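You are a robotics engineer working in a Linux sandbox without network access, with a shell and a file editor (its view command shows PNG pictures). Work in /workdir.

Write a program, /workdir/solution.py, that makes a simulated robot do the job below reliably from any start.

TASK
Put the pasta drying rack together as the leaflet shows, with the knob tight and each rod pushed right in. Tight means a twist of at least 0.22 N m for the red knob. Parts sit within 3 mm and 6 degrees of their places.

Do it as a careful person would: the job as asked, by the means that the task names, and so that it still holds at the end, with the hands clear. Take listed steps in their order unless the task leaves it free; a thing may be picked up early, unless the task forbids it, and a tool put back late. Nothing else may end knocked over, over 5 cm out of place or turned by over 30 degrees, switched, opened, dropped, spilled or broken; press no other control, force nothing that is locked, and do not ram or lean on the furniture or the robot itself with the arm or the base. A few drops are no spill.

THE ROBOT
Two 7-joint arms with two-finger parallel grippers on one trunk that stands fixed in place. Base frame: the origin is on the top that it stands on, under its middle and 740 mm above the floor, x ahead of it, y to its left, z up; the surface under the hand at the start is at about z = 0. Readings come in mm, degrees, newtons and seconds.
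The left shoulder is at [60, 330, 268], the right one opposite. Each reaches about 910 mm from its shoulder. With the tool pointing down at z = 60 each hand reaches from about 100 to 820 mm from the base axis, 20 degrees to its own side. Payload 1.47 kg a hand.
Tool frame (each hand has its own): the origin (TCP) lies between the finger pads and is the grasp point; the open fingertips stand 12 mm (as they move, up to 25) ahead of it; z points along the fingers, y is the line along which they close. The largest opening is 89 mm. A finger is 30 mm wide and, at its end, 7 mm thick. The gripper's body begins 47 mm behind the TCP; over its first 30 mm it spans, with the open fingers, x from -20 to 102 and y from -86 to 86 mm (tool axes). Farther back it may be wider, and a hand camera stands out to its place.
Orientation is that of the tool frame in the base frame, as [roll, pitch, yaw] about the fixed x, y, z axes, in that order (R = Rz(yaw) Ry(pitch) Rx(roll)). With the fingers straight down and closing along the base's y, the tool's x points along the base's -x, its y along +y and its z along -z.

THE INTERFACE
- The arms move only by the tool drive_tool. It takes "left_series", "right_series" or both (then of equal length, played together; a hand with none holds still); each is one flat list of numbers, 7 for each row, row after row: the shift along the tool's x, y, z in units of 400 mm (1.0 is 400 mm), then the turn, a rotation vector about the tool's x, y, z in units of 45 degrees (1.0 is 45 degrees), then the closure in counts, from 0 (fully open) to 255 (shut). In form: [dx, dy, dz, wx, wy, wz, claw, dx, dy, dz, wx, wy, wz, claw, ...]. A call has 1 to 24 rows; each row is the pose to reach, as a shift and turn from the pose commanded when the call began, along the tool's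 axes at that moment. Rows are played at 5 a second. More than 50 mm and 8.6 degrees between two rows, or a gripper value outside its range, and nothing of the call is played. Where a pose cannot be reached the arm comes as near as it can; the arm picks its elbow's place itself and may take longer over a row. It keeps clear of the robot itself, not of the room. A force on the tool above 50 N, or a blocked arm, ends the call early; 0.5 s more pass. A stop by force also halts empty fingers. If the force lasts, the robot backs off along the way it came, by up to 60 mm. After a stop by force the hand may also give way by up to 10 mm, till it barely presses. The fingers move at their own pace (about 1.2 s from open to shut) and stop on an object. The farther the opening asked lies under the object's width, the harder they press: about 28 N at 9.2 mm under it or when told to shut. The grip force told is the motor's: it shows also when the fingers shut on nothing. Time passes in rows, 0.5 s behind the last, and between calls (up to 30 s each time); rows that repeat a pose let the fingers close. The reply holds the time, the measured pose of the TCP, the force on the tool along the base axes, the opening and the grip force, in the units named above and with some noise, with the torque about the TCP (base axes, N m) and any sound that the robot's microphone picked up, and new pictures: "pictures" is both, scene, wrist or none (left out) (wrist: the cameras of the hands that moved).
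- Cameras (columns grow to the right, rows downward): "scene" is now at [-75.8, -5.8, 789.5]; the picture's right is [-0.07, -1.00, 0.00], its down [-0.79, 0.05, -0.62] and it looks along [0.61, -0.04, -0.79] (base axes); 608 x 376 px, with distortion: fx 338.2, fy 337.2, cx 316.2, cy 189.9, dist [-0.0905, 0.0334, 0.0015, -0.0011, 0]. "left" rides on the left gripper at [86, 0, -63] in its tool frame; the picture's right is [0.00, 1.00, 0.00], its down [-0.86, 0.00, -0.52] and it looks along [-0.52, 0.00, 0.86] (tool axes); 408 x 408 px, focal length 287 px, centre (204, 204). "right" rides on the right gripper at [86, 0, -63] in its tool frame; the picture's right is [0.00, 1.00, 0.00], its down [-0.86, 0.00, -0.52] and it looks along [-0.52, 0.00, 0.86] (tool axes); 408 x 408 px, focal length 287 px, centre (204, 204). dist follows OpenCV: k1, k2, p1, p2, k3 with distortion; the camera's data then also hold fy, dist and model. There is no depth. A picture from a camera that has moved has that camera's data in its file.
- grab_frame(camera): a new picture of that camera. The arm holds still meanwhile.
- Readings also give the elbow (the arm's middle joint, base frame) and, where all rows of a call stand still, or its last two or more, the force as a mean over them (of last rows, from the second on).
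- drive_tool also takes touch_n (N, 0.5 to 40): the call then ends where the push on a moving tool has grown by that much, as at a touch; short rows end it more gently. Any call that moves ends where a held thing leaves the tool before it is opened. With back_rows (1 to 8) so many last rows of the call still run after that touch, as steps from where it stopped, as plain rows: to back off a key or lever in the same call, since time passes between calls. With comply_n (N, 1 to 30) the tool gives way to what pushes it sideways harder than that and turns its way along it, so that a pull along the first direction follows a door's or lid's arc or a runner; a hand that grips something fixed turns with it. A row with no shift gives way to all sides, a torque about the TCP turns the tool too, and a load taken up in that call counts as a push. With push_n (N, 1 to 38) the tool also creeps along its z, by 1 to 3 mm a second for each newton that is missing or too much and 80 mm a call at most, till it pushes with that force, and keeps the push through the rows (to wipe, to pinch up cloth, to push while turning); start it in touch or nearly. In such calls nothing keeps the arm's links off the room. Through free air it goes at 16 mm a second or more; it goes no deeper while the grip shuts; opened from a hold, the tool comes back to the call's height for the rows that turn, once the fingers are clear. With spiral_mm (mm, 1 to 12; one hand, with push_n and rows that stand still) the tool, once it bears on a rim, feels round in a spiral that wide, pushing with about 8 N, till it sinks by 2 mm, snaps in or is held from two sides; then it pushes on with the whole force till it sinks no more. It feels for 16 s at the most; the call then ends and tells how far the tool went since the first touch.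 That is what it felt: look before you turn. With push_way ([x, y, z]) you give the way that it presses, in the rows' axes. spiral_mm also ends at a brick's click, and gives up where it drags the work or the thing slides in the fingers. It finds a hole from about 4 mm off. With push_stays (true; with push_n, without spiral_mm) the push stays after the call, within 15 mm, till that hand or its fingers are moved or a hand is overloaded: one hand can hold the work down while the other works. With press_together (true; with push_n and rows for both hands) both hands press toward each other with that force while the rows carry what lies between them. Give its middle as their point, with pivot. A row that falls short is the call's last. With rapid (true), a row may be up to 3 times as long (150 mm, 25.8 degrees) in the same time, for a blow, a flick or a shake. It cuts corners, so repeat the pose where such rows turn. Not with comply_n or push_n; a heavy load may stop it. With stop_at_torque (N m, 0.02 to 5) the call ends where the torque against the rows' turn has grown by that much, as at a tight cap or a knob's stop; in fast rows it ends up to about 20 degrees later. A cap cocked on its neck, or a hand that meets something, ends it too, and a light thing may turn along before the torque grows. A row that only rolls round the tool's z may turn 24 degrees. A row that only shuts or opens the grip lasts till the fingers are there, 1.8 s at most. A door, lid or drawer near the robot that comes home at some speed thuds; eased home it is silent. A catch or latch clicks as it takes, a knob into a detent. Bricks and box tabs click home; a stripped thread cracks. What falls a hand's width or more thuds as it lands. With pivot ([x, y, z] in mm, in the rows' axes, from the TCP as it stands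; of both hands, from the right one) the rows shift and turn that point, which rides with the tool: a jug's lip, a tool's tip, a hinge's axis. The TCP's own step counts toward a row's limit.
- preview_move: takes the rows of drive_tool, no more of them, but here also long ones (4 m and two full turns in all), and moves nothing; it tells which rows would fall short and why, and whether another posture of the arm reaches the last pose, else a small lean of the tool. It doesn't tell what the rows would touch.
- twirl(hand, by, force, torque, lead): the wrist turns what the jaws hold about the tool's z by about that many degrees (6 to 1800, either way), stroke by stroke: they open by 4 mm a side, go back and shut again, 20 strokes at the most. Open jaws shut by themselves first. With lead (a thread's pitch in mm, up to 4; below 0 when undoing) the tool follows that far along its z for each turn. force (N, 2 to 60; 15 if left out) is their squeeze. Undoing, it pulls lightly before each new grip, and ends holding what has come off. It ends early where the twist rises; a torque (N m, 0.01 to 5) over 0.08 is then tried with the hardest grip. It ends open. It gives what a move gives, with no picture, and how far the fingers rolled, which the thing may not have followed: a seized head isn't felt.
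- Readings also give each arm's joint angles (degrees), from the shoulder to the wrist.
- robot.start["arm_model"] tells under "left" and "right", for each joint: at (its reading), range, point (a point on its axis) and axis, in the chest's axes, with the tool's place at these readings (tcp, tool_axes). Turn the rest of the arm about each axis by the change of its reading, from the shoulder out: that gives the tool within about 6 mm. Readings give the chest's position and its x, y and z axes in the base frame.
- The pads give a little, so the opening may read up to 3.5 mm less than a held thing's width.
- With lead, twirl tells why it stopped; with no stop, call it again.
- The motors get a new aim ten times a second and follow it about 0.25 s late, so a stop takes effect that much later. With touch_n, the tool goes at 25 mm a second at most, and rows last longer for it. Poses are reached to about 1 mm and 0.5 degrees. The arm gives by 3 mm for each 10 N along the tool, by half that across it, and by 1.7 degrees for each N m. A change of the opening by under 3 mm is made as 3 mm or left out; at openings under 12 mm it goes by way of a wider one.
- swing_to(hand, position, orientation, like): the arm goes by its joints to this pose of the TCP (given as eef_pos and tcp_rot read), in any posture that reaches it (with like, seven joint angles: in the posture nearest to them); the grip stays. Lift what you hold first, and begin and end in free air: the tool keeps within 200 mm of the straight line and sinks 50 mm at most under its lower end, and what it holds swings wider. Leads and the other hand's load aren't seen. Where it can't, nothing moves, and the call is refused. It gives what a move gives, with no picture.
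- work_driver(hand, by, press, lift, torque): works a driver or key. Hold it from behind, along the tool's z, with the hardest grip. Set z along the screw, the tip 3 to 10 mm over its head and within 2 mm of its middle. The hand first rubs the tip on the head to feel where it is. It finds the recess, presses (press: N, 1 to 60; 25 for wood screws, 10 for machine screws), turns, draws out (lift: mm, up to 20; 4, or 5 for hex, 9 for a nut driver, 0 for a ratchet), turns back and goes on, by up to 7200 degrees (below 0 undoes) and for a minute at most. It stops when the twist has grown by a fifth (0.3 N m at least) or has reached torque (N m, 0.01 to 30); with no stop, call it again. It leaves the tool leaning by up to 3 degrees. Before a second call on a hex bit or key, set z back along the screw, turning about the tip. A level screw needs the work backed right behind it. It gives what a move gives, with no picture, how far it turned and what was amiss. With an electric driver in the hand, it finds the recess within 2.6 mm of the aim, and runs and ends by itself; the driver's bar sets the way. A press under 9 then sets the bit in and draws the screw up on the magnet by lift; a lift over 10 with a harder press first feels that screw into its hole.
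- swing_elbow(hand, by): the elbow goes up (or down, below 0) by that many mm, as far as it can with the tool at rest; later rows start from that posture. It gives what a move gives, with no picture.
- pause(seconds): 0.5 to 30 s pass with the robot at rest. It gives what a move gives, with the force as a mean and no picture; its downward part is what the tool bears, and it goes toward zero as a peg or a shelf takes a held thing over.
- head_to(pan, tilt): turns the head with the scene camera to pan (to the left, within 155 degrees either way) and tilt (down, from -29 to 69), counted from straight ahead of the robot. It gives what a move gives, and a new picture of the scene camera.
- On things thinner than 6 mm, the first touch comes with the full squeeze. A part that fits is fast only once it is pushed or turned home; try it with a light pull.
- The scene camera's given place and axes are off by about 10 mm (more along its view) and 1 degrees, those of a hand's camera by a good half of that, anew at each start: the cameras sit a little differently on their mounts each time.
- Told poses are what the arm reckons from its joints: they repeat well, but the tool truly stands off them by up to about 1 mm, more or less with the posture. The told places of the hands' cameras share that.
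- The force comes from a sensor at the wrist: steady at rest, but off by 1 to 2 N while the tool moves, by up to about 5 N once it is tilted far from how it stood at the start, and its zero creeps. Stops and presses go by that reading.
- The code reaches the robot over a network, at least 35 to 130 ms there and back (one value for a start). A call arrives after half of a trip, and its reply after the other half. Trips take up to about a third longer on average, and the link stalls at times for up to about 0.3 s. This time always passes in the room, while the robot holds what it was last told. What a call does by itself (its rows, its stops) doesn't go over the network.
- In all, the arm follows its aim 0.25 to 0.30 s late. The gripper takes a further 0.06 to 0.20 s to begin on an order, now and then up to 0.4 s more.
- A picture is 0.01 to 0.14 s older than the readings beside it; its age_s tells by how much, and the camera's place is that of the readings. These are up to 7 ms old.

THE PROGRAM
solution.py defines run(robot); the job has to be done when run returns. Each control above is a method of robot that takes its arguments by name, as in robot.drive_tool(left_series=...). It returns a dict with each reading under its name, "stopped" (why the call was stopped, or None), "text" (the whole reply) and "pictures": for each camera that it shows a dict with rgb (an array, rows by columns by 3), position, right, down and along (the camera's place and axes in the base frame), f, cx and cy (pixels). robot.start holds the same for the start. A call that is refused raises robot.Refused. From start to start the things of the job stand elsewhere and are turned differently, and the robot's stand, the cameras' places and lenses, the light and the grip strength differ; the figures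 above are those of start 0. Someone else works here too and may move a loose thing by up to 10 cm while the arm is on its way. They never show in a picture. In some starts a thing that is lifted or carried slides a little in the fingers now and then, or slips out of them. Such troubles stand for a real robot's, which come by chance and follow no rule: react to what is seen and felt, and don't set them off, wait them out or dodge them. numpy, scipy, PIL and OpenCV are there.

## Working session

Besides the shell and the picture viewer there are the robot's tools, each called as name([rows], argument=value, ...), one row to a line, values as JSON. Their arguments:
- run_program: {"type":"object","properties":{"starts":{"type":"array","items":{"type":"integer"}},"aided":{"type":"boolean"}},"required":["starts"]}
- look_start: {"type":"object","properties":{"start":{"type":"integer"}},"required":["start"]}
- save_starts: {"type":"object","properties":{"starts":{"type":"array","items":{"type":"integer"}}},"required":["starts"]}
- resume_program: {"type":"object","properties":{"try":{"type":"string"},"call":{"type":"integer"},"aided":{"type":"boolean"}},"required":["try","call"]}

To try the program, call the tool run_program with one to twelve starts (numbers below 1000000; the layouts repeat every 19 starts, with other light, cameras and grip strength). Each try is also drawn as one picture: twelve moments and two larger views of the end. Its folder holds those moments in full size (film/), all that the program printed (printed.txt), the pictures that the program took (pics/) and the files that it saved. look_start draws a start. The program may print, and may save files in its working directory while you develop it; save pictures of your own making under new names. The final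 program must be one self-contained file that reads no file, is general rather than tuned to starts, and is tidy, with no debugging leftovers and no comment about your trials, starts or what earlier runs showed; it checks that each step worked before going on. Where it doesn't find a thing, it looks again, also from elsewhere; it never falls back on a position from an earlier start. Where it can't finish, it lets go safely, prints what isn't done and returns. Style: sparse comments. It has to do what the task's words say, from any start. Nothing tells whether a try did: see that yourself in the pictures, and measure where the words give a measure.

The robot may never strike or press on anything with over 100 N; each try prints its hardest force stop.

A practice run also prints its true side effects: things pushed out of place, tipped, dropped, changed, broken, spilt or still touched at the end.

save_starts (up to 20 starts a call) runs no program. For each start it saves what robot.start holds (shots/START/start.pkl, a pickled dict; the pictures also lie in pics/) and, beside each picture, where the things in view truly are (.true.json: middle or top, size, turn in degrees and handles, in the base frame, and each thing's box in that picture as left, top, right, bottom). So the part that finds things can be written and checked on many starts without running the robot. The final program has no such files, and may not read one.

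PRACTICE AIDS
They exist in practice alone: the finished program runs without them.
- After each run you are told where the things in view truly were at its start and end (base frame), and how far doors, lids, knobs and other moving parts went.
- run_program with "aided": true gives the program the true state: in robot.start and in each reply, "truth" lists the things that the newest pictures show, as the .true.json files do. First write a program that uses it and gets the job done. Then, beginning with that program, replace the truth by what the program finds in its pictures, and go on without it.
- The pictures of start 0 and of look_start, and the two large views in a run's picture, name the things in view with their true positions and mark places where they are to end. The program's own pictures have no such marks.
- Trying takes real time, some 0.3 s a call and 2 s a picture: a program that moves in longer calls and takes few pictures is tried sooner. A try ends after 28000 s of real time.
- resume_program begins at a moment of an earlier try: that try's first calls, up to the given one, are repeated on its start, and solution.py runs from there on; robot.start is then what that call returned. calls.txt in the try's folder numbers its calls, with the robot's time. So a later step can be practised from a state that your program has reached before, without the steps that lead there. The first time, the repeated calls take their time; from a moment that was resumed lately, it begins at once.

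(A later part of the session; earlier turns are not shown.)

```bash
cd /workdir; cat src/j_build.py src/z_run.py
```

```text
# ---------------------------------------------------------------- the leaflet's steps

# Heights over the seat: where the part is clear of the rack, where its hole or tenon engages, where it is let go
# and up to where it counts as on. The play is how far it may sit off its seat.
Fit = namedtuple('Fit', 'part base seat clear entry drop proud play')
LOOSE, CLAMPED = (0.35, 0.35, 0.3, 0.2, 0.2, 2.5), (0.15, 0.15, 0.15, 0.05, 0.05, 0.5)
STACK = [
    Fit('arched foot', 'notched foot', turn(EZ, 90), 12, 12, 0, 2.5, (0.5, 0.5, 0.2, 0.1, 0.1, 1)),
    Fit('post', 'arched foot', shift(z=1), 23, 23, 0, 2.5, (0.4, 0.4, 0.3, 0.4, 0.4, 1.5)),
    Fit('pale hub', 'post', shift(z=160), 107.5, 91.3, 12, 2.5, LOOSE),
    Fit('collar', 'post', shift(z=198), 69.5, 53.3, 2, 2.5, LOOSE),
    Fit('dark hub', 'post', shift(z=214), 53.5, 37.3, 0, 2.5, LOOSE),
    Fit('washer', 'post', shift(z=252), 15.5, 15.5, 3.5, 2.5, LOOSE),
    Fit('knob', 'post', shift(z=254.5), 13, 13, 5, 9.5, (0.3, 0.3, 4, 0.5, 0.5, 3))]
# Where the rods belong, opposite ones in turn.
BORES = [(hub, turn(EZ, first + 90 * k) @ shift(HUB_R - BORE_DEPTH + ROD_HALF, 0, BORE_Z) @ turn(EY, 90))
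         for hub, first in FIRST_BORE.items() for k in (0, 2, 1, 3)]
DROOP = shift(z=-65) @ turn(EY, 2) @ shift(z=65)
IN_BORE = (1.5, 3.5, 3, 2.5, 1, 0.01)
TWIST, PROUD = 0.3, 2.2


class Builder(Handler):
    """Puts the rack together."""

    def __init__(self, robot):
        super().__init__(robot)
        self.done, self.filled = set(), {}

    def either_arm(self, part):
        return [(arm, part) for arm in self.arms.values()]

    def choose_site(self):
        """Where on the table the crossed feet have most room, near the middle of both arms' reach."""
        foot = self.parts['notched foot']
        things = [b for b in self.bodies if b is not foot and b not in self.trays]
        points = np.concatenate([apply(b.T, b.shape.skin) for b in things])
        tree = cKDTree(points[points[:, 2] < 60, :2])
        rim = np.array([(x, y, 0) for x in np.linspace(-110, 110, 9) for y in (-22, 0, 22)])
        rim = np.r_[rim, apply(turn(EZ, 90), rim)]
        centres = apply(self.leaflet.T, [(x, y, 0) for x in range(160, 280, 6) for y in range(-240, 240, 3)]) * [1, 1, 0]
        best = []
        for yaw in range(0, 90, 3):
            points = centres[:, None] + apply(turn(EZ, yaw), rim)
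            free = tree.query(points[..., :2], distance_upper_bound=60)[0] - 15
            for tray in self.trays:
                free = np.minimum(free, (np.abs(apply(inv(tray.T), points)[..., :2]) - TRAY_HALF).max(-1))
            cost = 8 * np.exp(-free.min(1) / 6) + np.linalg.norm(centres - (475, 30, 0), axis=1) / 60
            best.append((cost.min(), upright(*centres[cost.argmin()], yaw)))
        note('site', min(best, key=lambda b: b[0])[1][:2, 3], heading(min(best, key=lambda b: b[0])[1][:3, 0]), min(b[0] for b in best))  #DEV
        return min(best, key=lambda b: b[0])[1]

    def set_foot(self):
        foot, site = self.parts['notched foot'], self.choose_site()
        places = [site @ spin for spin in spins(4)]
        arm = self.take(self.either_arm(foot), places, 45 * EZ)
        self.put_down(arm, places)
        foot.T = upright(*foot.T[:2, 3], 0, heading(foot.T[:3, 0]))
        score = locate([self.look(arm.hand)], foot, (2, 2, 0.5, 0.05, 0.05, 2), self.bodies, tries=600)
        note(f' foot {score:.2f}', foot.T[:3, 3])  #DEV
        if score < 0.5:
            raise self.lose(foot)
        foot.seat, foot.play = np.eye(4), (1.5, 1.5, 0.3, 0.05, 0.05, 1)

    def sits(self, step):
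        part = self.parts[step.part]
        off = inv(self.parts[step.base].T @ step.seat) @ part.T
        return not part.hand and np.hypot(*off[:2, 3]) < 2.5 and abs(off[2, 3]) < step.proud and lean(off) < 4

    def lower_on(self, step):
        """Sets a part on its base from above."""
        part, base = self.parts[step.part], self.parts[step.base]
        seats = [step.seat @ twin for twin in part.twins]
        arm = self.take(self.either_arm(part), [shift(z=step.drop) @ base.T @ s for s in seats], (step.clear + 40 - step.drop) * EZ)
        k, track = self.bring(arm, [base.T @ s for s in seats], (step.clear + 40, step.clear + 6, step.drop))

        def lifted(height):
            return shift(z=height) @ base.T @ seats[k]

        def height():
            return (part.at(self.tools) - lifted(0))[2, 3]

        def sinks():
            for _ in range(3):
                arm.slide((step.drop - 1.5 - height()) * EZ, 2.5, touch_n=4)
                note(' down', bool(self.state['stopped']), gap(part.at(self.tools), lifted(0)), arm.force)  #DEV
                if height() < step.drop + 5.5:
                    return True
            if height() < step.entry - 20:
                return True
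            arm.slide((step.clear + 6 - height()) * EZ, 5)
            return False

        self.watch(arm.other, apply(base.T @ step.seat, (0, 0, step.entry + 5)), track)
        for _ in range(3):
            self.line_up(arm, lambda: lifted(step.clear + 6))
            if self.feel_in(arm, lifted(step.entry), (0, 0, 0), min(6, step.entry - step.drop - 4.5), 0.6, 3, 6) and sinks():
                break
        else:
            raise Failed(f'the {part.name} does not go on')
        arm.let_go()
        if step.part != 'knob':
            part.T = lifted(0)
        if self.measure(self.both(arm), {part: (1, 1, 3, 2, 2, 3)})[part].share < 0.36:
            raise self.lose(part)

    def fit_part(self, number):
        step = STACK[number]
        part, base = self.parts[step.part], self.parts[step.base]
        part.aim = base, step.seat, step.clear
        if not self.sits(step):
            self.lower_on(step)
        note(' off', gap(inv(base.T @ step.seat) @ part.T, np.eye(4)))  #DEV
        if not self.sits(step):
            raise self.lose(part)
        part.mount(base, min((step.seat @ twin for twin in part.twins), key=lambda s: apart(base.T @ s, part.T)[1]))
        part.play = step.play

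    def tighten(self):
        """One hand holds the pale hub while the other screws the knob down."""
        knob, post = self.parts['knob'], self.parts['post']
        arm = min(self.arms.values(), key=lambda a: np.linalg.norm(a.chain.shoulder - knob.T[:3, 3]) + 100 * (a.hand == 'left'))

        def tools():
            return [post.T @ shift(z=knob.place[2, 3]) @ pinch((0, 0, 20), yaw, 0, 9, 34, 46).T for yaw in range(0, 360, 20)]

        arm.open_to(56)
        options = arm.postures([[T @ shift(z=-HOVER), T] for T in tools()], np.zeros(18), arm.room(skip=self.rack, other=[]), 5, 0.3)
        options.sort(key=lambda option: option[0] + abs(option[2][0][6]) / 40)
        k, _, helps = self.team_up(arm, options, SIDE_HOLDS, [g.cost for g in SIDE_HOLDS], [self.parts['pale hub']], range(0, 360, 30))
        self.take_hold(arm.other, helps, SIDE_HOLDS, self.look(arm.hand))
        self.measure(self.both(arm))
        if arm.drive(tools()[k], 5, touch_n=4):
            arm.let_go()
            raise Failed('the knob could not be gripped')
        arm.settle(tools()[k], EZ)
        arm.open_to(46)
        for _ in range(8):
            stopped = self.call('twirl', hand=arm.hand, by=900, force=15, torque=TWIST, lead=1.0)['stopped'] or ''
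            note(' twirl', stopped, self.state.get('fingers rolled'), f'{(arm.T - tools()[k])[2, 3]:.1f}', arm.width, arm.force)  #DEV
            if 'rose to the torque' in stopped:
                break
        arm.let_go()
        views, knob.place = self.both(arm), knob.seat
        locate(views, knob, knob.play, self.bodies)
        self.measure(views)
        note(' knob', gap(knob.place, knob.seat))  #DEV
        arm.other.let_go(-HOVER * arm.other.T[:3, 2])
        if 'rose to the torque' not in stopped or (knob.place - knob.seat)[2, 3] > 3:
            raise Failed('the knob does not get tight')
        knob.play = LOOSE

    def fix_stack(self):
        """Measures how the hubs ended up turned. The tight knob now keeps all that is on the post in place."""
        views = self.find_rack()
        for name in FIRST_BORE:
            score = locate(views, self.parts[name], (0.3, 0.3, 0.3, 0.2, 0.2, 4), self.bodies, [(0.5, 0.1)] * len(views), 300)
            note(f' {name} {score:.2f}', gap(self.parts[name].place, self.parts[name].seat))  #DEV
        self.measure(views)
        for part in self.rack[3:]:
            part.seat, part.play = part.place, CLAMPED

    def rod_choices(self):
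        """The arm that is nearer to the rods leaves the other those it can reach."""
        loose = [rod for rod in self.rods if rod.seat is None]
        far = max(self.arms.values(), key=lambda a: np.linalg.norm(a.chain.shoulder - loose[0].T[:3, 3]))
        loose.sort(key=lambda rod: np.linalg.norm(far.chain.shoulder - rod.T[:3, 3]))
        return [(far, loose[0]), (far.other, loose[-1])]

    def insert(self, hub, bore):
        """One hand holds the rack by its top while the other slides a rod into the bore."""
        post, seats, out = self.parts['post'], [bore @ spin for spin in spins(12)], (hub.T @ bore)[:3, 2]
        arm = self.take(self.rod_choices(), [hub.T @ s for s in seats], 55 * out)
        rod, aide, mouth = arm.load, arm.other, apply(hub.T @ bore, (0, 0, -50))
        rod.aim = hub, bore @ DROOP, BORE_DEPTH - 6
        tools = [hub.T @ s @ inv(rod.T) for s in seats]
        routes = [[shift(*55 * out) @ T, shift(*28 * out) @ T, T, T @ shift(z=-50)] for T in tools]
        options = arm.postures(routes, [1.5 * (1 + T[2, 2]) for T in tools], arm.room(gripper_balls(24, 10), other=[]), 5, 0.3)
        if not options:
            self.put_down(arm, [rod.origin])
            raise self.lose(rod)
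        costs = [g.cost for g in TOP_HOLDS] + 2 * np.log(self.blurs(aide, [post.T @ g.T for g in TOP_HOLDS], options[0][2], mouth, out))
        k, track, helps = self.team_up(arm, options, TOP_HOLDS, costs, [*self.rack, *self.filled.values(), rod])
        self.watch(aide, mouth, track, out, [post.T @ TOP_HOLDS[helps[0][1]].T])
        views = self.both(arm)
        self.see_load(arm, views)
        self.measure(views, {rod: IN_HAND})
        self.take_hold(aide, helps, TOP_HOLDS, views[1])

        def drawn(length):
            return hub.T @ seats[k] @ shift(z=length)

        def proud():
            return (inv(drawn(0)) @ rod.at(self.tools))[2, 3]

        def sinks():
            for push in (4, 8, 12):
                stopped = arm.slide(-(max(proud(), 0) + 9) * out, 1.4, touch_n=push)
                felt = proud()  #DEV
                self.measure(self.both(arm), {rod: IN_HAND})
                note(f' in {bool(stopped)} felt {felt:.1f}', apply(inv(drawn(0)) @ rod.at(self.tools), (0, 0, -ROD_HALF)) + ROD_HALF * EZ, arm.force)  #DEV
                if stopped and proud() < 2:
                    return True
            if proud() < BORE_DEPTH / 3:
                return True
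            arm.slide((BORE_DEPTH + 10 - proud()) * out, 5)
            return False

        for _ in range(3):
            self.line_up(arm, lambda: drawn(BORE_DEPTH + 7), views[1:])
            if self.feel_in(arm, drawn(BORE_DEPTH), (0, 0, -ROD_HALF), 12, 1.3, 6, 3) and sinks():
                break
        else:
            raise Failed('a rod does not go in')
        place = bore @ DROOP @ shift(z=max(proud(), 0))
        arm.let_go()
        rod.T = hub.T @ place
        score = locate(self.both(arm), rod, (2, 2, 1.5, 1, 1, 1.5), self.bodies, [(1, 0.15)] * 2, 600)
        note(f' rod {score:.2f}')  #DEV
        aide.let_go()
        if score < 0.4:
            raise self.lose(rod)
        return rod

    def fit_rod(self, number):
        hub, bore = self.parts[BORES[number][0]], BORES[number][1]
        tips = {rod: apply(inv(hub.T @ bore) @ rod.T, (0, 0, -ROD_HALF)) + ROD_HALF * EZ for rod in self.rods if not rod.hand}
        rod = next((r for r, tip in tips.items() if np.hypot(*tip[:2]) < 4 and abs(tip[2]) < BORE_DEPTH - 4), None) or self.insert(hub, bore)
        rod.mount(hub, bore @ DROOP)
        note(' sits', gap(inv(bore) @ rod.place, np.eye(4)))  #DEV
        self.filled[number] = rod

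    def pressing(self, rod):
        """The way out along a rod, how far it stands proud, and tool poses with the edge of the shut fingers at its end."""
        home = rod.base.T @ rod.seat
        out, end = unit(home[:3, 2] * [1, 1, 0]), apply(rod.T, ROD_HALF * EZ)
        poses = [shift(*end) @ turn(out, roll) @ grip(15 * out, heading(out) + side, 0, 14, 0, 0).T for side in (0, 180) for roll in (0, 25, -25)]
        return out, (end - apply(home, ROD_HALF * EZ)) @ out, poses

    def press_home(self, pair):
        """Both hands push two opposite rods to the bottom of their bores at once."""
        arms, ends, outs, ways = list(self.arms.values()), {}, {}, {}

        def options(arm, rod, other):
            out, _, poses = self.pressing(rod)
            routes = [[shift(*(12 * out + 45 * EZ)) @ T, shift(*12 * out) @ T, shift(*-10 * out) @ T] for T in poses]
            return arm.postures(routes, [0, 1, 1] * 2, arm.room(gripper_balls(0), [rod], other), 5, 0.3)

        def cost(rods):
            return sum(min((option[0] for option in options(arm, rod, [])), default=99) for arm, rod in zip(arms, rods))

        for arm, rod, other in zip(arms, min(pair, pair[::-1], key=cost), ([], None)):
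            outs[arm], proud, poses = self.pressing(rod)
            ways[arm] = -(18 + proud) * outs[arm]
            arm.open_to(0)
            choices = options(arm, rod, other)
            if other is not None:
                arm.make_room(choices)
            ends[arm] = shift(*8 * outs[arm]) @ poses[arm.follow(choices)[1]]
        if any(arm.drive(ends[arm], 5, touch_n=4) for arm in arms):
            raise Failed('the way to the end of a rod is blocked')
        stopped = self.slide_both(ways, 1.4, touch_n=6)
        span = sum(apply(arm.T, (0, 0, finger_tip(0) - 14)) @ outs[arm] for arm in arms)
        note(f' pressed {bool(stopped)} span {span:.1f}', [a.force for a in arms])  #DEV
        self.slide_both({arm: 12 * out for arm, out in outs.items()}, 3)
        self.slide_both({arm: 45 * EZ for arm in arms}, 15)
        for arm in arms:
            arm.open_to(OPEN)
        if not stopped or span > 2 * (HUB_R - BORE_DEPTH + 2 * ROD_HALF + 15) + 5:
            raise Failed('two rods do not go right in')

    def see_rods(self):
        """Measures the rack and its rods. One that is gone from its bore has to be put in again."""
        views = self.find_rack()
        for number, rod in self.filled.items():
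            if locate(views, rod, IN_BORE, self.bodies, [(0.5, 0.1)] * len(views), 1000) < 0.4:
                rod.place, rod.base, rod.seat = rod.T, None, None
                self.done.remove((self.fit_rod, number))
                del self.filled[number]
                raise self.lose(rod)
        self.measure(views, dict.fromkeys(self.rods, IN_BORE))
        note(' final', np.array([self.pressing(rod)[1] for rod in self.filled.values()]))  #DEV

    def inspect(self):
        self.see_rods()
        for k in range(0, len(BORES), 2):
            pair = self.filled[k], self.filled[k + 1]
            if max(self.pressing(rod)[1] for rod in pair) > PROUD:
                self.press_home(pair)
                self.see_rods()

    def pending(self):
        """The steps that are not done, in the leaflet's order: name, and method with arguments."""
        steps = [('finding the parts', (self.survey,)), ('placing the notched foot', (self.set_foot,))]
        steps += [(f'fitting the {step.part}', (self.fit_part, k)) for k, step in enumerate(STACK)]
        steps += [('tightening the knob', (self.tighten,)), ('finding the bores', (self.fix_stack,))]
        steps += [(f'putting in rod {k + 1}', (self.fit_rod, k)) for k in range(len(BORES))]
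        steps.append(('making sure that all rods are right in', (self.inspect,)))
        return [step for step in steps if step[1] not in self.done]

    def build(self):
        """Does the steps in turn. After a mishap it looks round and tries again, a little differently."""
        mishaps, troubled = Counter(), False
        while self.pending():
            name, step = self.pending()[0]
            self.dither = 1.5 * mishaps[name]
            begin(self, name)  #DEV
            try:
                if (self.survey,) in self.done and (troubled or not set(self.parts.values()) <= set(self.bodies)):
                    self.recover()
                troubled = False
                step[0](*step[1:])
                self.done.add(step)
            except (Failed, self.robot.Refused):
                mishap_note(self)  #DEV
                mishaps[name] += 1
                troubled = True
                if mishaps[name] > 6:
                    raise

    def clear_away(self):
        """Sets down what is still held and takes both hands away from the rack."""
        troubles, self.dither = (Failed, self.robot.Refused), 0.0
        for arm in self.arms.values():
            with suppress(*troubles):
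                if not arm.load and arm.claw == 255:
                    arm.let_go()
        for arm in self.arms.values():
            with suppress(*troubles):
                if arm.load:
                    self.put_down(arm, [arm.load.origin])
            with suppress(*troubles):
                if arm.load:
                    arm.slide(-arm.T[2, 3] * EZ, 5, touch_n=3)
                    arm.let_go()
            with suppress(*troubles):
                arm.park()
def run(robot):
    job = Builder(robot)
    job = dev_job(job)  #DEV
    try:
        job.build()
        print('The rack is together, with the knob tight and all eight rods pushed in.')
    except (Failed, robot.Refused) as reason:
        print(f'Stopped, because {reason}. Not done: {", ".join(name for name, _ in job.pending())}.')
    finally:
        job.clear_away()
```

```bash
cd /workdir; cat src/d_chain.py src/e_arm.py
```

```text
# ---------------------------------------------------------------- arm kinematics

def capsules(rows, spacing):
    """Balls (link, x, y, z, radius) strung along capsules."""
    balls = []
    for link, a, b, r in rows:
        n = int(np.ceil(np.linalg.norm(np.subtract(b, a)) / spacing)) + 1
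        balls += [(link, *p, r) for p in np.linspace(a, b, n)]
    return np.array(balls)


# The right arm's links with all joints at zero, from the shoulder; the left arm mirrors them.
LINK_BALLS = capsules([
    (1, (0, 72, 0), (0, 72, 100), 52), (1, (0, 40, 120), (0, 0, 135), 52), (1, (0, 0, 165), (0, 0, 200), 52),
    (2, (15, 0, 230), (52, 0, 293), 52), (3, (52, -70, 293), (-10, -70, 350), 48),
    (3, (-20, -35, 375), (-25, 0, 400), 48), (3, (-25, 0, 435), (-25, 0, 510), 46),
    (4, (-25, -30, 550), (-25, -50, 635), 38), (5, (-25, 0, 635), (-101, 0, 635), 44),
    (5, (-101, 0, 665), (-101, 0, 725), 42)], 35)


class Chain:
    """One arm's kinematics, for many postures at a time."""

    def __init__(self, start, hand):
        model = start['arm_model'][hand]
        undo, axes, points = np.eye(4), [], []
        for axis, point, at in zip(model['axis'], model['point'], model['at']):
            axes.append(undo[:3, :3] @ unit(axis))
            points.append(apply(undo, point))
            undo = shift(*points[-1]) @ turn(axes[-1], -at) @ shift(*-points[-1]) @ undo
        self.axes, self.points = np.array(axes), np.array(points) - points[0]
        self.tool = shift(*-points[0]) @ undo @ pose(np.array(model['tool_axes']).T, model['tcp'])
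        self.shoulder = np.array(start['chest position']) + points[0]
        self.low, self.high = np.array(model['range']).T
        self.side = 1 if hand == 'left' else -1
        self.balls = LINK_BALLS * [1, 1, -self.side, 1, 1]
        self.cross = np.array([np.cross(np.eye(3), a) for a in self.axes])

    def links(self, q):
        a = np.radians(np.atleast_2d(q))[:, :, None, None]
        steps = np.tile(np.eye(4), (len(a), 7, 1, 1))
        R = np.eye(3) + np.sin(a) * self.cross + (1 - np.cos(a)) * (self.cross @ self.cross)
        steps[:, :, :3, :3] = R
        steps[:, :, :3, 3] = self.points - np.einsum('nkij,kj->nki', R, self.points)
        steps[:, 0, :3, 3] += self.shoulder
        for k in range(1, 7):
            steps[:, k] = steps[:, k - 1] @ steps[:, k]
        return steps

    def tcp(self, q):
        return self.links(q)[:, 6] @ self.tool

    def solve(self, goals, seeds, rounds=30, rolling=False):
        """Postures near the seeds that reach the goals, and which of them do; rolling lets joints pass their stops."""
        q = np.array(np.atleast_2d(seeds), float)
        goals = np.broadcast_to(goals, (len(q), 4, 4))
        for _ in range(rounds):
            L = self.links(q)
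            T = L[:, 6] @ self.tool
            spin = Rotation.from_matrix(goals[:, :3, :3] @ T[:, :3, :3].transpose(0, 2, 1)).as_rotvec()
            miss = np.c_[(goals[:, :3, 3] - T[:, :3, 3]) / 300, spin]
            size = np.linalg.norm(miss, axis=1)
            if size.max() < 2e-4:
                break
            axes = np.einsum('nkij,kj->nki', L[:, :, :3, :3], self.axes)
            points = np.einsum('nkij,kj->nki', L[:, :, :3, :3], self.points) + L[:, :, :3, 3]
            J = np.concatenate([np.cross(axes, T[:, None, :3, 3] - points) / 300, axes], 2)
            H = J.transpose(0, 2, 1) @ J + (1e-4 + 0.05 * size ** 2)[:, None, None] * np.eye(6)
            step = (J @ np.linalg.solve(H, miss[:, :, None]))[:, :, 0]
            q += np.degrees(step)
            if rolling:
                q[:, ::2] = wrap(q[:, ::2])
            else:
                q = np.clip(q, self.low, self.high)
        return q, size < 1e-3

    def slack(self, q):
        return np.minimum(q - self.low, self.high - q).min(1)

    def strain(self, q):
        """Grows near the joints' stops, with a straight elbow or wrist, and with a twisted arm."""
        straight = (np.maximum(55 - q[:, 3], 0) / 20) ** 2 + (np.maximum(25 - np.abs(q[:, 5]), 0) / 15) ** 2
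        return 8 / self.slack(q) + straight + (q[:, 2] / 110) ** 2 + (q[:, 4] / 130) ** 2 + (np.maximum(np.abs(q[:, 1]) - 55, 0) / 25) ** 2


# ---------------------------------------------------------------- the arms

OPEN = 88.8
HAND_CAMERA = shift(86.2, 0, -63.5) @ turn(EY, -31.2) @ turn(EZ, 90)
HAND_LENS = {'f': 287.0, 'cx': 204, 'cy': 204, 'rgb': np.empty((408, 408, 0))}


def gripper_balls(width, closing_to=None):
    """Balls (x, y, z, radius) in the tool frame. The fingertips advance as they close."""
    tip, balls = finger_tip(width if closing_to is None else closing_to), []
    for k in (1, -1):
        balls += [(x, k * (width / 2 + 3.5), tip - z, 4.5) for x in (-11, -4, 4, 11) for z in (4.5, 12)]
        balls += [(x, k * (width / 2 + 7), tip - z, 8) for x in (-7.5, 7.5) for z in (21, 33)]
        balls += [(0, k * (width / 2 + 14), tip - 52, 17)]
    balls += [(0, k * (width / 2 + 20), -68, 22) for k in (1, -1)] + [(0, y, -69, 22) for y in (-18, 0, 18)]
    return np.array(balls + [(0, -14, -108, 42), (0, 14, -108, 42), (0, 0, -145, 42), (86, 0, -74, 24), (64, 0, -104, 18)])


class Arm:
    def __init__(self, cell, hand):
        self.cell, self.hand = cell, hand
        self.chain = Chain(cell.state, hand)
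        self.claw, self.trail = 0, []

    def read(self, name):
        return np.array(self.cell.state[f'{self.hand}_{name}'], float)

    @property
    def T(self):
        return pose(Rotation.from_euler('xyz', self.read('tcp_rot'), degrees=True).as_matrix(), self.read('eef_pos'))

    @property
    def q(self):
        return self.read('joint angles')

    @property
    def width(self):
        return float(self.read('width'))

    @property
    def force(self):
        return self.read('contact_force')

    @property
    def other(self):
        return self.cell.arms[HANDS[self.hand == 'left']]

    @property
    def load(self):
        return next((b for b in self.cell.bodies if b.hand == self.hand), None)

    # -------- room to move

    def balls(self, q, tool=None):
        """Centres (posture, ball, xyz) and radii of the arm and of the balls that its tool carries."""
        L = self.chain.links(q)
        links = L[:, self.chain.balls[:, 0].astype(int)]
        arm = np.einsum('nkij,kj->nki', links[..., :3, :3], self.chain.balls[:, 1:4]) + links[..., :3, 3]
        tool = gripper_balls(self.width) if tool is None else tool
        T = L[:, 6] @ self.chain.tool
        hand = tool[:, :3] @ T[:, :3, :3].transpose(0, 2, 1) + T[:, None, :3, 3]
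        return np.concatenate([arm, hand], 1), np.r_[self.chain.balls[:, 4], tool[:, 3]]

    def laden(self):
        """The balls of the gripper and of what it holds."""
        tool = gripper_balls(self.width)
        if self.load is None:
            return tool
        points = apply(self.load.T, self.load.shape.skin)
        points = points[np.unique(np.round(points / 9), axis=0, return_index=True)[1]]
        return np.r_[tool, np.c_[points, np.full(len(points), 2.0)]]

    def room(self, tool=None, skip=(), other=None, floor=0.0):
        """A function that gives each posture's least distance from the things, the table and the other arm.

        The other arm counts in the postures `other`; by default, as it stands."""
        tools, tool = self.cell.tools, self.laden() if tool is None else tool
        things = [b for b in self.cell.bodies if b.hand != self.hand and b not in skip and not (b.hand and other is not None)]
        tree = cKDTree(np.concatenate([apply(b.at(tools), b.shape.skin) for b in things] + [FIXTURES]))
        far = np.array([[0, 0, 1e4, 0]])
        for q in [self.other.q] if other is None else other:
            centres, radii = self.other.balls(q, None if self.other.load in skip else self.other.laden())
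            far = np.r_[far, np.c_[centres[0], radii]]

        def clearance(q):
            centres, radii = self.balls(q, tool)
            radii[:len(self.chain.balls)] += 10
            free = np.minimum(tree.query(centres, distance_upper_bound=120)[0], centres[..., 2] - floor) - radii
            robot = np.array([(cdist(c, far[:, :3]) - far[:, 3]).min(1) for c in centres]) - radii
            return np.minimum(np.minimum(free, robot - 12).min(1), 50)
        return clearance

    def seeds(self, T):
        chain = self.chain
        aim = -chain.side * heading(T[:3, 3] - 200 * T[:3, 2] - chain.shoulder)
        shapes = [(0, 15, 0), (70, -25, -60), (120, -45, -95), (-25, 35, 30), (25, 30, -35)]
        if self.cell.dither:
            shapes += [(a, -60 if abs(a) > 90 else 30, -a) for a in self.cell.rng.uniform(-175, 175, 8)]
        return np.array([self.q] + [(aim + a, b, c, 105, 0, 70, 0) for a, b, c in shapes])

    def postures(self, routes, costs, clearance, margin=8.0, travel=1.0):
        """For routes (lists of tool poses) the postures that follow them: (cost, route number, postures), best first."""
        routes = np.array(routes)
        q = np.concatenate([self.seeds(route[0]) for route in routes])
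        number = np.repeat(np.arange(len(routes)), len(q) // len(routes))
        q = self.chain.solve(routes[number, 0], q, 14, True)[0]
        track, free = np.zeros((len(q), 0, 7)), np.full(len(q), 50.0)
        for k in range(routes.shape[1]):
            q, good = self.chain.solve(routes[number, k], q, 14)
            good &= self.chain.slack(q) > 7
            if good.any():
                free[good] = np.minimum(free[good], clearance(q[good]))
            good &= free > margin
            track = np.concatenate([track, q[:, None]], 1)[good]
            q, number, free = q[good], number[good], free[good]
            if not good.any():
                return []
        strain = self.chain.strain(track.reshape(-1, 7)).reshape(len(q), -1).max(1)
        costs = costs + self.cell.rng.uniform(0, self.cell.dither, len(routes))
        cost = costs[number] + strain + 6 / (free - margin + 3)
        wrist = routes[number, 0] @ [0, 0, -200, 1]
        cost += np.maximum(80 - self.chain.side * wrist[:, 1], 0) / 60
        cost += travel * np.linalg.norm((track[:, 0] - self.q) * JOINT_WEIGHT, axis=1) / 150
        return [(cost[k], number[k], track[k]) for k in np.argsort(cost)]

    def path(self, goal, clearance, effort):
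        """Postures that lead to the goal by straight swings of the joints, or None. Grows a tree from each end."""
        ends = np.array([self.q, goal])
        end_room = clearance(ends)

        def advance(a, b):
            centres = self.balls(np.linspace(a, b, 5))[0]
            q = np.linspace(a, b, int(np.linalg.norm(np.diff(centres, axis=0), axis=2).sum(0).max() / 10) + 3)
            away = np.linalg.norm((q[:, None] - ends) * JOINT_WEIGHT, axis=2)
            need = np.minimum((end_room - 1.5 + 0.5 * away).min(1), 22)
            for k in range(0, len(q), 16):
                blocked = clearance(q[k:k + 16]) < need[k:k + 16]
                if blocked.any():
                    return q[max(k + blocked.argmax() - 3, 0)]
            return b

        rng, hints = np.random.default_rng(effort), [goal]
        for back, up in ((0, 80), (0, 160), (100, 40), (80, 240)):
            for q, T in zip(ends, self.chain.tcp(ends)):
                raised, good = self.chain.solve(shift(*(back * unit((self.chain.shoulder - T[:3, 3]) * [1, 1, 0]) + up * EZ)) @ T, q)
                hints += list(raised[good])
        hints += self.trail[:-9:-1]
        trees = [[[ends[0]]], [[ends[1]]]]
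        for n in range(effort):
            tips = np.array([way[-1] for tree in trees for way in tree])
            target = hints[n // 2] if n < 2 * len(hints) else tips[rng.integers(len(tips))] + rng.normal(size=7) * rng.uniform(5, 40)
            target = np.clip(target, self.chain.low + 5, self.chain.high - 5)
            for tree in trees[::(-1) ** n]:
                way = min(tree, key=lambda w: np.linalg.norm((w[-1] - target) * JOINT_WEIGHT))
                target = advance(way[-1], target)
                tree.append(way + [target])
            if np.array_equal(trees[0][-1][-1], trees[1][-1][-1]):
                way, short = trees[0][-1] + trees[1][-1][::-1], []
                while len(way) > 1:
                    way = way[next(k for k in range(len(way) - 1, 0, -1) if k == 1 or np.array_equal(advance(way[0], way[k]), way[k])):]
                    short.append(way[0])
                return short
        return None

    # -------- moving

    def check_hold(self):
        part = self.load
        if part and abs(self.width - part.held_width + 1.5) > 4:
            part.T, part.hand = part.at(self.cell.tools), None
            raise self.cell.lose(part)

    def act(self, name, **arguments):
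        """Makes a move. Returns why it stopped short, if it did."""
        stopped = self.cell.call(name, **arguments)['stopped']
        self.check_hold()
        return stopped

    def swing(self, goal):
        """One straight swing of the joints, halved where the tool would stray too far for a single call."""
        places = self.chain.tcp(np.linspace(self.q, goal, 9))[:, :3, 3]
        stray = np.linalg.norm(places - np.linspace(places[0], places[-1], 9), axis=1).max()
        if stray > 130 or places[:, 2].min() < min(places[0, 2], places[-1, 2]) - 30:
            self.swing((self.q + goal) / 2)
            return self.swing(goal)
        self.trail.append(self.q)
        T = self.chain.tcp(goal)[0]
        angles = Rotation.from_matrix(T[:3, :3]).as_euler('xyz', degrees=True)
        stopped = self.act('swing_to', hand=self.hand, position=T[:3, 3].tolist(), orientation=angles.tolist(), like=goal.tolist())
        if stopped:
            raise Failed(f'the {self.hand} arm was stopped: {stopped}')

    def back_off(self):
        """Draws the tool straight out of a narrow place, by the way that leaves it most room."""
        clearance, T = self.room(floor=TRAY_Z), self.T
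        now = clearance(self.q[None])[0]
        if now > 22:
            return
        ways = [unit(EZ * up - T[:3, 2] * back) * length for length in (40, 80, 120) for up, back in ((1, 0), (1, 1), (0, 1))]
        q, good = self.chain.solve(np.array([shift(*(s * way)) @ T for way in ways for s in np.linspace(0.1, 1, 10)]), np.tile(self.q, (90, 1)))
        free = np.where(good, clearance(q), -99).reshape(len(ways), -1)
        worth = np.minimum(free[:, -1], 26) + 4 * np.minimum(free.min(1) - now + 1, 0) - np.linalg.norm(ways, axis=1) / 100
        if worth.max() > now:
            self.drive(shift(*ways[worth.argmax()]) @ T, 15)

    def follow(self, options):
        """Swings to the start of the best option that there is a way to. Returns that option."""
        if options:
            self.back_off()
        for option, effort in [(option, 70) for option in options[:4]] + [(option, 700) for option in options[:9:4]]:
            way = self.path(option[2][0], self.room(floor=TRAY_Z), effort)
            if way is not None:
                try:
                    for q in way:
                        self.swing(q)
                    return option
                except self.cell.robot.Refused:
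                    continue
        raise Failed(f'the {self.hand} arm finds no way')

    def go(self, poses, costs, margin=20.0, other=None):
        """Swings to the best of these tool poses."""
        return self.follow(self.postures([[T] for T in poses], costs, self.room(other=other), margin))

    def park(self):
        places = [self.chain.shoulder + (x, self.chain.side * y, z) for x, y, z in ((340, 90, 130), (380, 0, 200), (300, 170, 100))]
        if min(np.linalg.norm(self.T[:3, 3] - p) for p in places) > 20:
            poses = [from_above(*p, yaw) for p in places for yaw in range(0, 360, 45)]
            self.go(poses, np.arange(len(poses)) // 8)

    def make_room(self, options, tool=None):
        """Parks the other arm if it stands near the best option's postures."""
        if options and self.room(tool, self.cell.bodies, floor=-100)(options[0][2]).min() < 30:
            self.other.park()

    def row(self, goal):
        d = gap(inv(self.T) @ goal, np.eye(4))
        return np.r_[d[:3] / 400, d[3:] / 45]

    def series(self, rows):
        return {f'{self.hand}_series': [float(v) for row in rows for v in (*row, self.claw)]}

    def play(self, rows, **options):
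        return self.act('drive_tool', **self.series(rows), **options)

    def drive(self, goal, step=25.0, turn_step=7.0, **options):
        """Moves the tool straight to the goal."""
        for _ in range(12):
            distance, angle = apart(goal, self.T)
            n = int(max(distance / step, angle / turn_step)) + 1
            stopped = self.play(np.linspace(0, self.row(goal), n + 1)[1:25], **options)
            if stopped or n <= 24:
                return stopped
        return 'it does not get there'

    def slide(self, way, step=25.0, **options):
        return self.drive(shift(*way) @ self.T, step, **options)

    def settle(self, goal, back, point=(0, 0, 0), within=0.3):
        """Brings a point of the tool exactly to its place at the goal.

        The arm ignores steps under a millimetre, so each try comes in afresh from the side `back`."""
        if apart(goal, self.T)[0] > 15 or apart(goal, self.T)[1] > 4:
            self.drive(goal, 12, 4)
        for _ in range(5):
            miss = apply(goal, point) - apply(self.T, point)
            if np.linalg.norm(np.cross(miss, back)) < within and abs(miss @ back) < 1 and apart(goal, self.T)[1] < 0.6:
                break
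            self.play([self.row(shift(*3 * back) @ goal), self.row(goal)])

    def open_to(self, width):
        self.claw = int(round(np.clip(255 * (1 - width / OPEN), 0, 255)))
        self.play(np.zeros((2, 6)))

    def let_go(self, way=None):
        """Opens the fingers a little and draws them away, by default straight back."""
        part = self.load
        if part:
            part.T, part.hand = part.at(self.cell.tools), None
        self.open_to(self.width + 14)
        self.slide(-50 * self.T[:3, 2] if way is None else way, 10, touch_n=8)


JOINT_WEIGHT = np.array([1.0, 1.3, 0.8, 1.0, 0.6, 0.6, 0.35])
# In plan: the head's mast, and a fence before the wall and the sideboard at the table's right end.
FENCE = [(x, y) for x in (-60, 0, 60) for y in (-50, 50)] + [
    p for ends in (((-300, -430), (-70, -430)), ((-30, -470), (-30, -690)), ((-30, -690), (420, -690))) for p in np.linspace(*ends, 14)]
FIXTURES = np.array([(x, y, z) for x, y in FENCE for z in range(0, 900, 30)], float)


class Cell:
    """The robot, its last readings and what is known of the things. Dither varies the arms' choices on a retry."""

    def __init__(self, robot):
        self.robot, self.state, self.bodies = robot, dict(robot.start), []
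        self.arms = {hand: Arm(self, hand) for hand in HANDS}
        self.mounts = {hand: HAND_CAMERA for hand in HANDS}
        self.rng, self.dither = np.random.default_rng(0), 0.0

    def call(self, name, **arguments):
        reply = getattr(self.robot, name)(**arguments)
        self.state.update(reply)
        return reply

    @property
    def tools(self):
        return {hand: arm.T for hand, arm in self.arms.items()}

    def lose(self, part):
        """Notes that the part has to be looked for, and gives the exception that says so."""
        self.bodies.remove(part)
        return Failed(f'the {part.name} is not where it should be')

    def slide_both(self, ways, step, **options):
        """Shifts both tools at once (arm: way)."""
        n = min(int(max(np.linalg.norm(way) for way in ways.values()) / step) + 1, 24)
        for arm, way in ways.items():
            options.update(arm.series(np.linspace(0, arm.row(shift(*way) @ arm.T), n + 1)[1:]))
        return self.call('drive_tool', **options)['stopped']

    def screens(self, hand, tools, links=True):
        """What of the robot may hide things from this hand's camera: fingers, and balls for the rest."""
        balls = []
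        for arm in self.arms.values():
            if arm.hand != hand:
                gripper = gripper_balls(arm.width)
                centres, radii = arm.balls(arm.q, gripper[:0])
                balls += list(np.c_[centres[0], radii]) * links
                balls += [ball for ball in np.c_[apply(tools[arm.hand], gripper[:, :3]), gripper[:, 3]] if ball[3] > 17.5]
        return [(finger_shape(arm.width), tools[arm.hand]) for arm in self.arms.values()], balls

    def view(self, picture, hand=None):
        if hand:
            camera = self.tools[hand] @ self.mounts[hand]
        else:
            axes = Rotation.from_matrix(np.column_stack([picture[k] for k in ('right', 'down', 'along')]))
            camera = pose(axes.as_matrix(), picture['position'])
        return View(picture, camera, hand, self.tools, *self.screens(hand, self.tools))

    def look(self, camera):
        picture = self.call('grab_frame', camera=camera)['pictures'][camera]
        return self.view(picture, camera if camera in HANDS else None)


def gaze(target, distance, azimuth, tilt, roll=0.0):
    """The tool pose whose camera looks at the target, heading along azimuth and tilted up from straight down."""
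    camera = shift(*target) @ turn(EZ, azimuth) @ turn(EY, 180 - tilt) @ turn(EZ, 90 + roll) @ shift(z=-distance)
    return camera @ inv(HAND_CAMERA)


def from_above(x, y, z, yaw):
    """The tool pointing down, its camera looking towards the heading yaw."""
    return upright(x, y, z, yaw) @ turn(EY, 180)
```

```bash
cd /workdir; grep -h "REFUSED" runs/036_*/notes.txt | cut -c1-400; cat dev/t_ref.py; cat dev/rec.py
```

```text
[191 v58] REFUSED swing_to it found no way there; nothing moved
[220 v67] REFUSED swing_to it found no way there; nothing moved
[220 v67] REFUSED swing_to it found no way there; nothing moved
[220 v67] REFUSED swing_to it found no way there; nothing moved
[221 v67] REFUSED swing_to it found no way there; nothing moved
[221 v67] REFUSED swing_to it found no way there; nothing moved
[148 v49] REFUSED swing_to it found no way there; nothing moved
[148 v49] REFUSED swing_to it found no way there; nothing moved
[519 v167] REFUSED swing_to it found no way there; nothing moved
[89 v31] REFUSED swing_to it found no way there; nothing moved
[89 v31] REFUSED swing_to it found no way there; nothing moved
from lib import *
np.set_printoptions(precision=0)
def feats(state,args,n):
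    cell=Cell(FakeRobot({**shot(n),**state})); arm=cell.arms[args['hand']]; goal=np.array(args['like']); q=np.linspace(arm.q,goal,40)
    P=arm.chain.tcp(q)[:,:3,3]; a,b=P[0],P[-1]; u=unit(b-a); t=np.clip((P-a)@u,0,np.linalg.norm(b-a))
    stray=np.linalg.norm(P-a-t[:,None]*u,axis=1).max(); sink=min(a[2],b[2])-P[:,2].min()
    C,r=arm.balls(q); O,ro=arm.other.balls(arm.other.q); nb=len(arm.chain.balls); link=np.r_[arm.chain.balls[:,0],np.full(len(r)-nb,7)]
    other=min((cdist(c,O[0])-ro-r[:,None]).min() for c in C)
    own=min((cdist(c[link<=2],c[link>=6])-r[link<=2][:,None]-r[link>=6]).min() for c in C)
    wrist=min((cdist(c[link==3],c[link>=7])-r[link==3][:,None]-r[link>=7]).min() for c in C)
    far=C[:,link>=3]; trunk=(np.hypot(far[...,0],np.maximum(np.abs(far[...,1])-200,0))-r[link>=3]).min()
    return np.array([stray,sink,other,own,wrist,trunk,arm.chain.slack(q).min(),np.abs(goal-arm.q).max(),np.linalg.norm(b-a)]),arm.q,goal
print('stray sink other own wrist trunk slack turn dist')
for f in sorted(glob.glob('/workdir/runs/'+sys.argv[1]+'/ref_*.pkl')):
    r=pickle.load(open(f,'rb')); n=int(f.split('start')[1].split('/')[0])%19
    print(f[-13:-4],r['args']['hand'][0],*feats(r['state'],r['args'],n))
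A=[]
for f in sorted(glob.glob('/workdir/runs/'+sys.argv[1]+'/swings.pkl')):
    n=int(f.split('start')[1].split('/')[0])%19; h=open(f,'rb')
    while 1:
        try: r=pickle.load(h)
        except EOFError: break
        if r['before']: A.append(feats(r['before'],r['args'],n)[0])
A=np.array(A); print(len(A)); print(np.nanpercentile(A,[0,1,5,50,95,99,100],axis=0))

# ---- development recorder
import pickle as _pk, time as _time, base64 as _b64, zlib as _zl
np.set_printoptions(precision=2, suppress=True, linewidth=200)
def note(*a): print(f'[{_calls[0]} v{_count[0]}]', *a, file=open('notes.txt', 'a'))
_view = Cell.view
_count = [0]; _calls = [0]; _last = [None]
def _rec_view(self, picture, hand=None):
    v = _view(self, picture, hand)
    v.number = _count[0]; _count[0] += 1
    _pk.dump(dict(picture=picture, hand=hand, state={k: x for k, x in self.state.items() if k not in ('pictures', 'text')}, mounts=dict(self.mounts),
                  bodies=[(b.name, b.T, b.hand) for b in self.bodies]), open(f'v{v.number:03d}.pkl', 'wb'))
    return v
Cell.view = _rec_view
_call = Cell.call
def _rec_call(self, name, **k):
    _calls[0] += 1
    try: r = _call(self, name, **k)
    except self.robot.Refused as e:
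        _calls[0] -= 1; _count.append(0)
        note('REFUSED', name, str(e)[:200])
        _pk.dump(dict(name=name, args=k, state={a: x for a, x in self.state.items() if a not in ('pictures', 'text', 'truth')}), open(f'ref_{len(_count) - 1:02d}.pkl', 'wb'))
        raise
    for line in r['text'].splitlines():
        if 'sound' in line or 'heard' in line or (line.startswith('stopped') and 'as much as was asked' not in line): note('   !', name, line[:200])
    if name == 'swing_to': _pk.dump(dict(args=k, before=_last[0]), open('swings.pkl', 'ab'))
    _last[0] = {a: x for a, x in self.state.items() if a not in ('pictures', 'text', 'truth', 'arm_model')}
    open('log.txt', 'a').write(f"{_calls[0]} {name} {({a: b for a, b in k.items() if 'series' not in a})} v{_count[0]}\n{r['text']}\n")
    return r
Cell.call = _rec_call
_PROPS = {'leaflet': leaflet_shape, 'tray': tray_shape, 'rails': lambda: props_shape((-42, 42), 4.5, 145, 29),
          'cradle': lambda: props_shape((50, 133), 6, 21, 38), 'pedestal': lambda: props_shape((0,), 6, 6, 18)}
def _plain(x): return isinstance(x, (int, float, str, bool, np.ndarray, type(None))) or isinstance(x, (list, tuple)) and not hasattr(x, '_fields') and all(map(_plain, x))
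def checkpoint(job, name):
    d = dict(calls=_calls[0], mounts=job.mounts, claws={h: a.claw for h, a in job.arms.items()},
             state={k: x for k, x in job.state.items() if k not in ('pictures', 'text', 'truth')},
             bodies=[(b.name, {k: x for k, x in vars(b).items() if _plain(x) and k not in ('rests', 'twins', 'grasps', 'flips')} | {'base': b.base and b.base.name}) for b in job.bodies],
             steps=[(s[0].__name__, *s[1:]) for s in job.done], filled={k: r.name for k, r in job.filled.items()})
    _pk.dump(d, open(f'cp_{name}.pkl', 'wb'))
def restore(cls, robot, d):
    class R:
        start = {**d['state'], **robot.start}
        def __getattr__(s, k): return getattr(robot, k)
    job = cls(R()); job.mounts = d['mounts']; _calls[0] = d['calls']
    for h, a in job.arms.items(): a.claw = d['claws'][h]
    old = {}
    for name, v in d['bodies']:
        b = job.parts.get(name) or (job.leaflet if name == 'leaflet' else Body(name, _PROPS[name]()))
        vars(b).update(v); job.bodies.append(b); b.base = job.parts.get(b.base)
        if 'T' in v: old[b] = vars(b).pop('T')
        if name == 'tray': job.trays.append(b)
    for b, T in old.items(): b.place = T if b.base is None else inv(old[b.base]) @ T
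    if 'steps' in d:
        job.done = {(getattr(job, s[0]), *s[1:]) for s in d['steps']}; job.filled = {k: job.parts[n] for k, n in d['filled'].items()}
    else:
        job.done = {s for _, s in [p for p in job.pending() if 'pushing' not in p[0]][:d['extra'].get('done', 1)]}
        job.filled = {k: r for k, (h, B) in enumerate(BORES) for r in job.rods if r.base is job.parts[h] and np.allclose(r.seat, B @ DROOP)}
    return job
_N = {'post': 'rack post', 'collar': 'red collar', 'washer': 'brass washer', 'knob': 'red knob'}
def truth_of(job, name):
    return [t for t in job.state.get('truth', []) if t['name'] == ('drying rod' if name.startswith('rod') else _N.get(name, name))]
def guarded(job, f):
    try: f()
    except Exception:
        checkpoint(job, 'crash'); raise

class _Enough(BaseException): pass
_t0 = _time.time()
def dev_job(job): return job if CP is None else restore(Builder, job.robot, CP)
def begin(job, name):
    n = len(job.done)
    note('==', n, name, f"t={job.state['t']:.0f} real={_time.time() - _t0:.0f} cpu={_time.process_time():.0f} rss={__import__('resource').getrusage(0).ru_maxrss >> 10}")
    if not job.dither: checkpoint(job, f'{n:02d}')
    if n >= LAST:
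        job.clear_away = lambda: None
        raise _Enough
def mishap_note(job):
    import traceback, sys
    e = sys.exc_info()[1]
    note('MISHAP', repr(e), '|', job.state.get('stopped'), '|', ' < '.join(f.name for f in traceback.extract_tb(e.__traceback__)[::-1]))
    checkpoint(job, f'm{_calls[0]}')
_run = run
def run(robot):
    try: _run(robot)
    except _Enough: pass
    except Exception:
        import traceback
        note(traceback.format_exc()); raise
```

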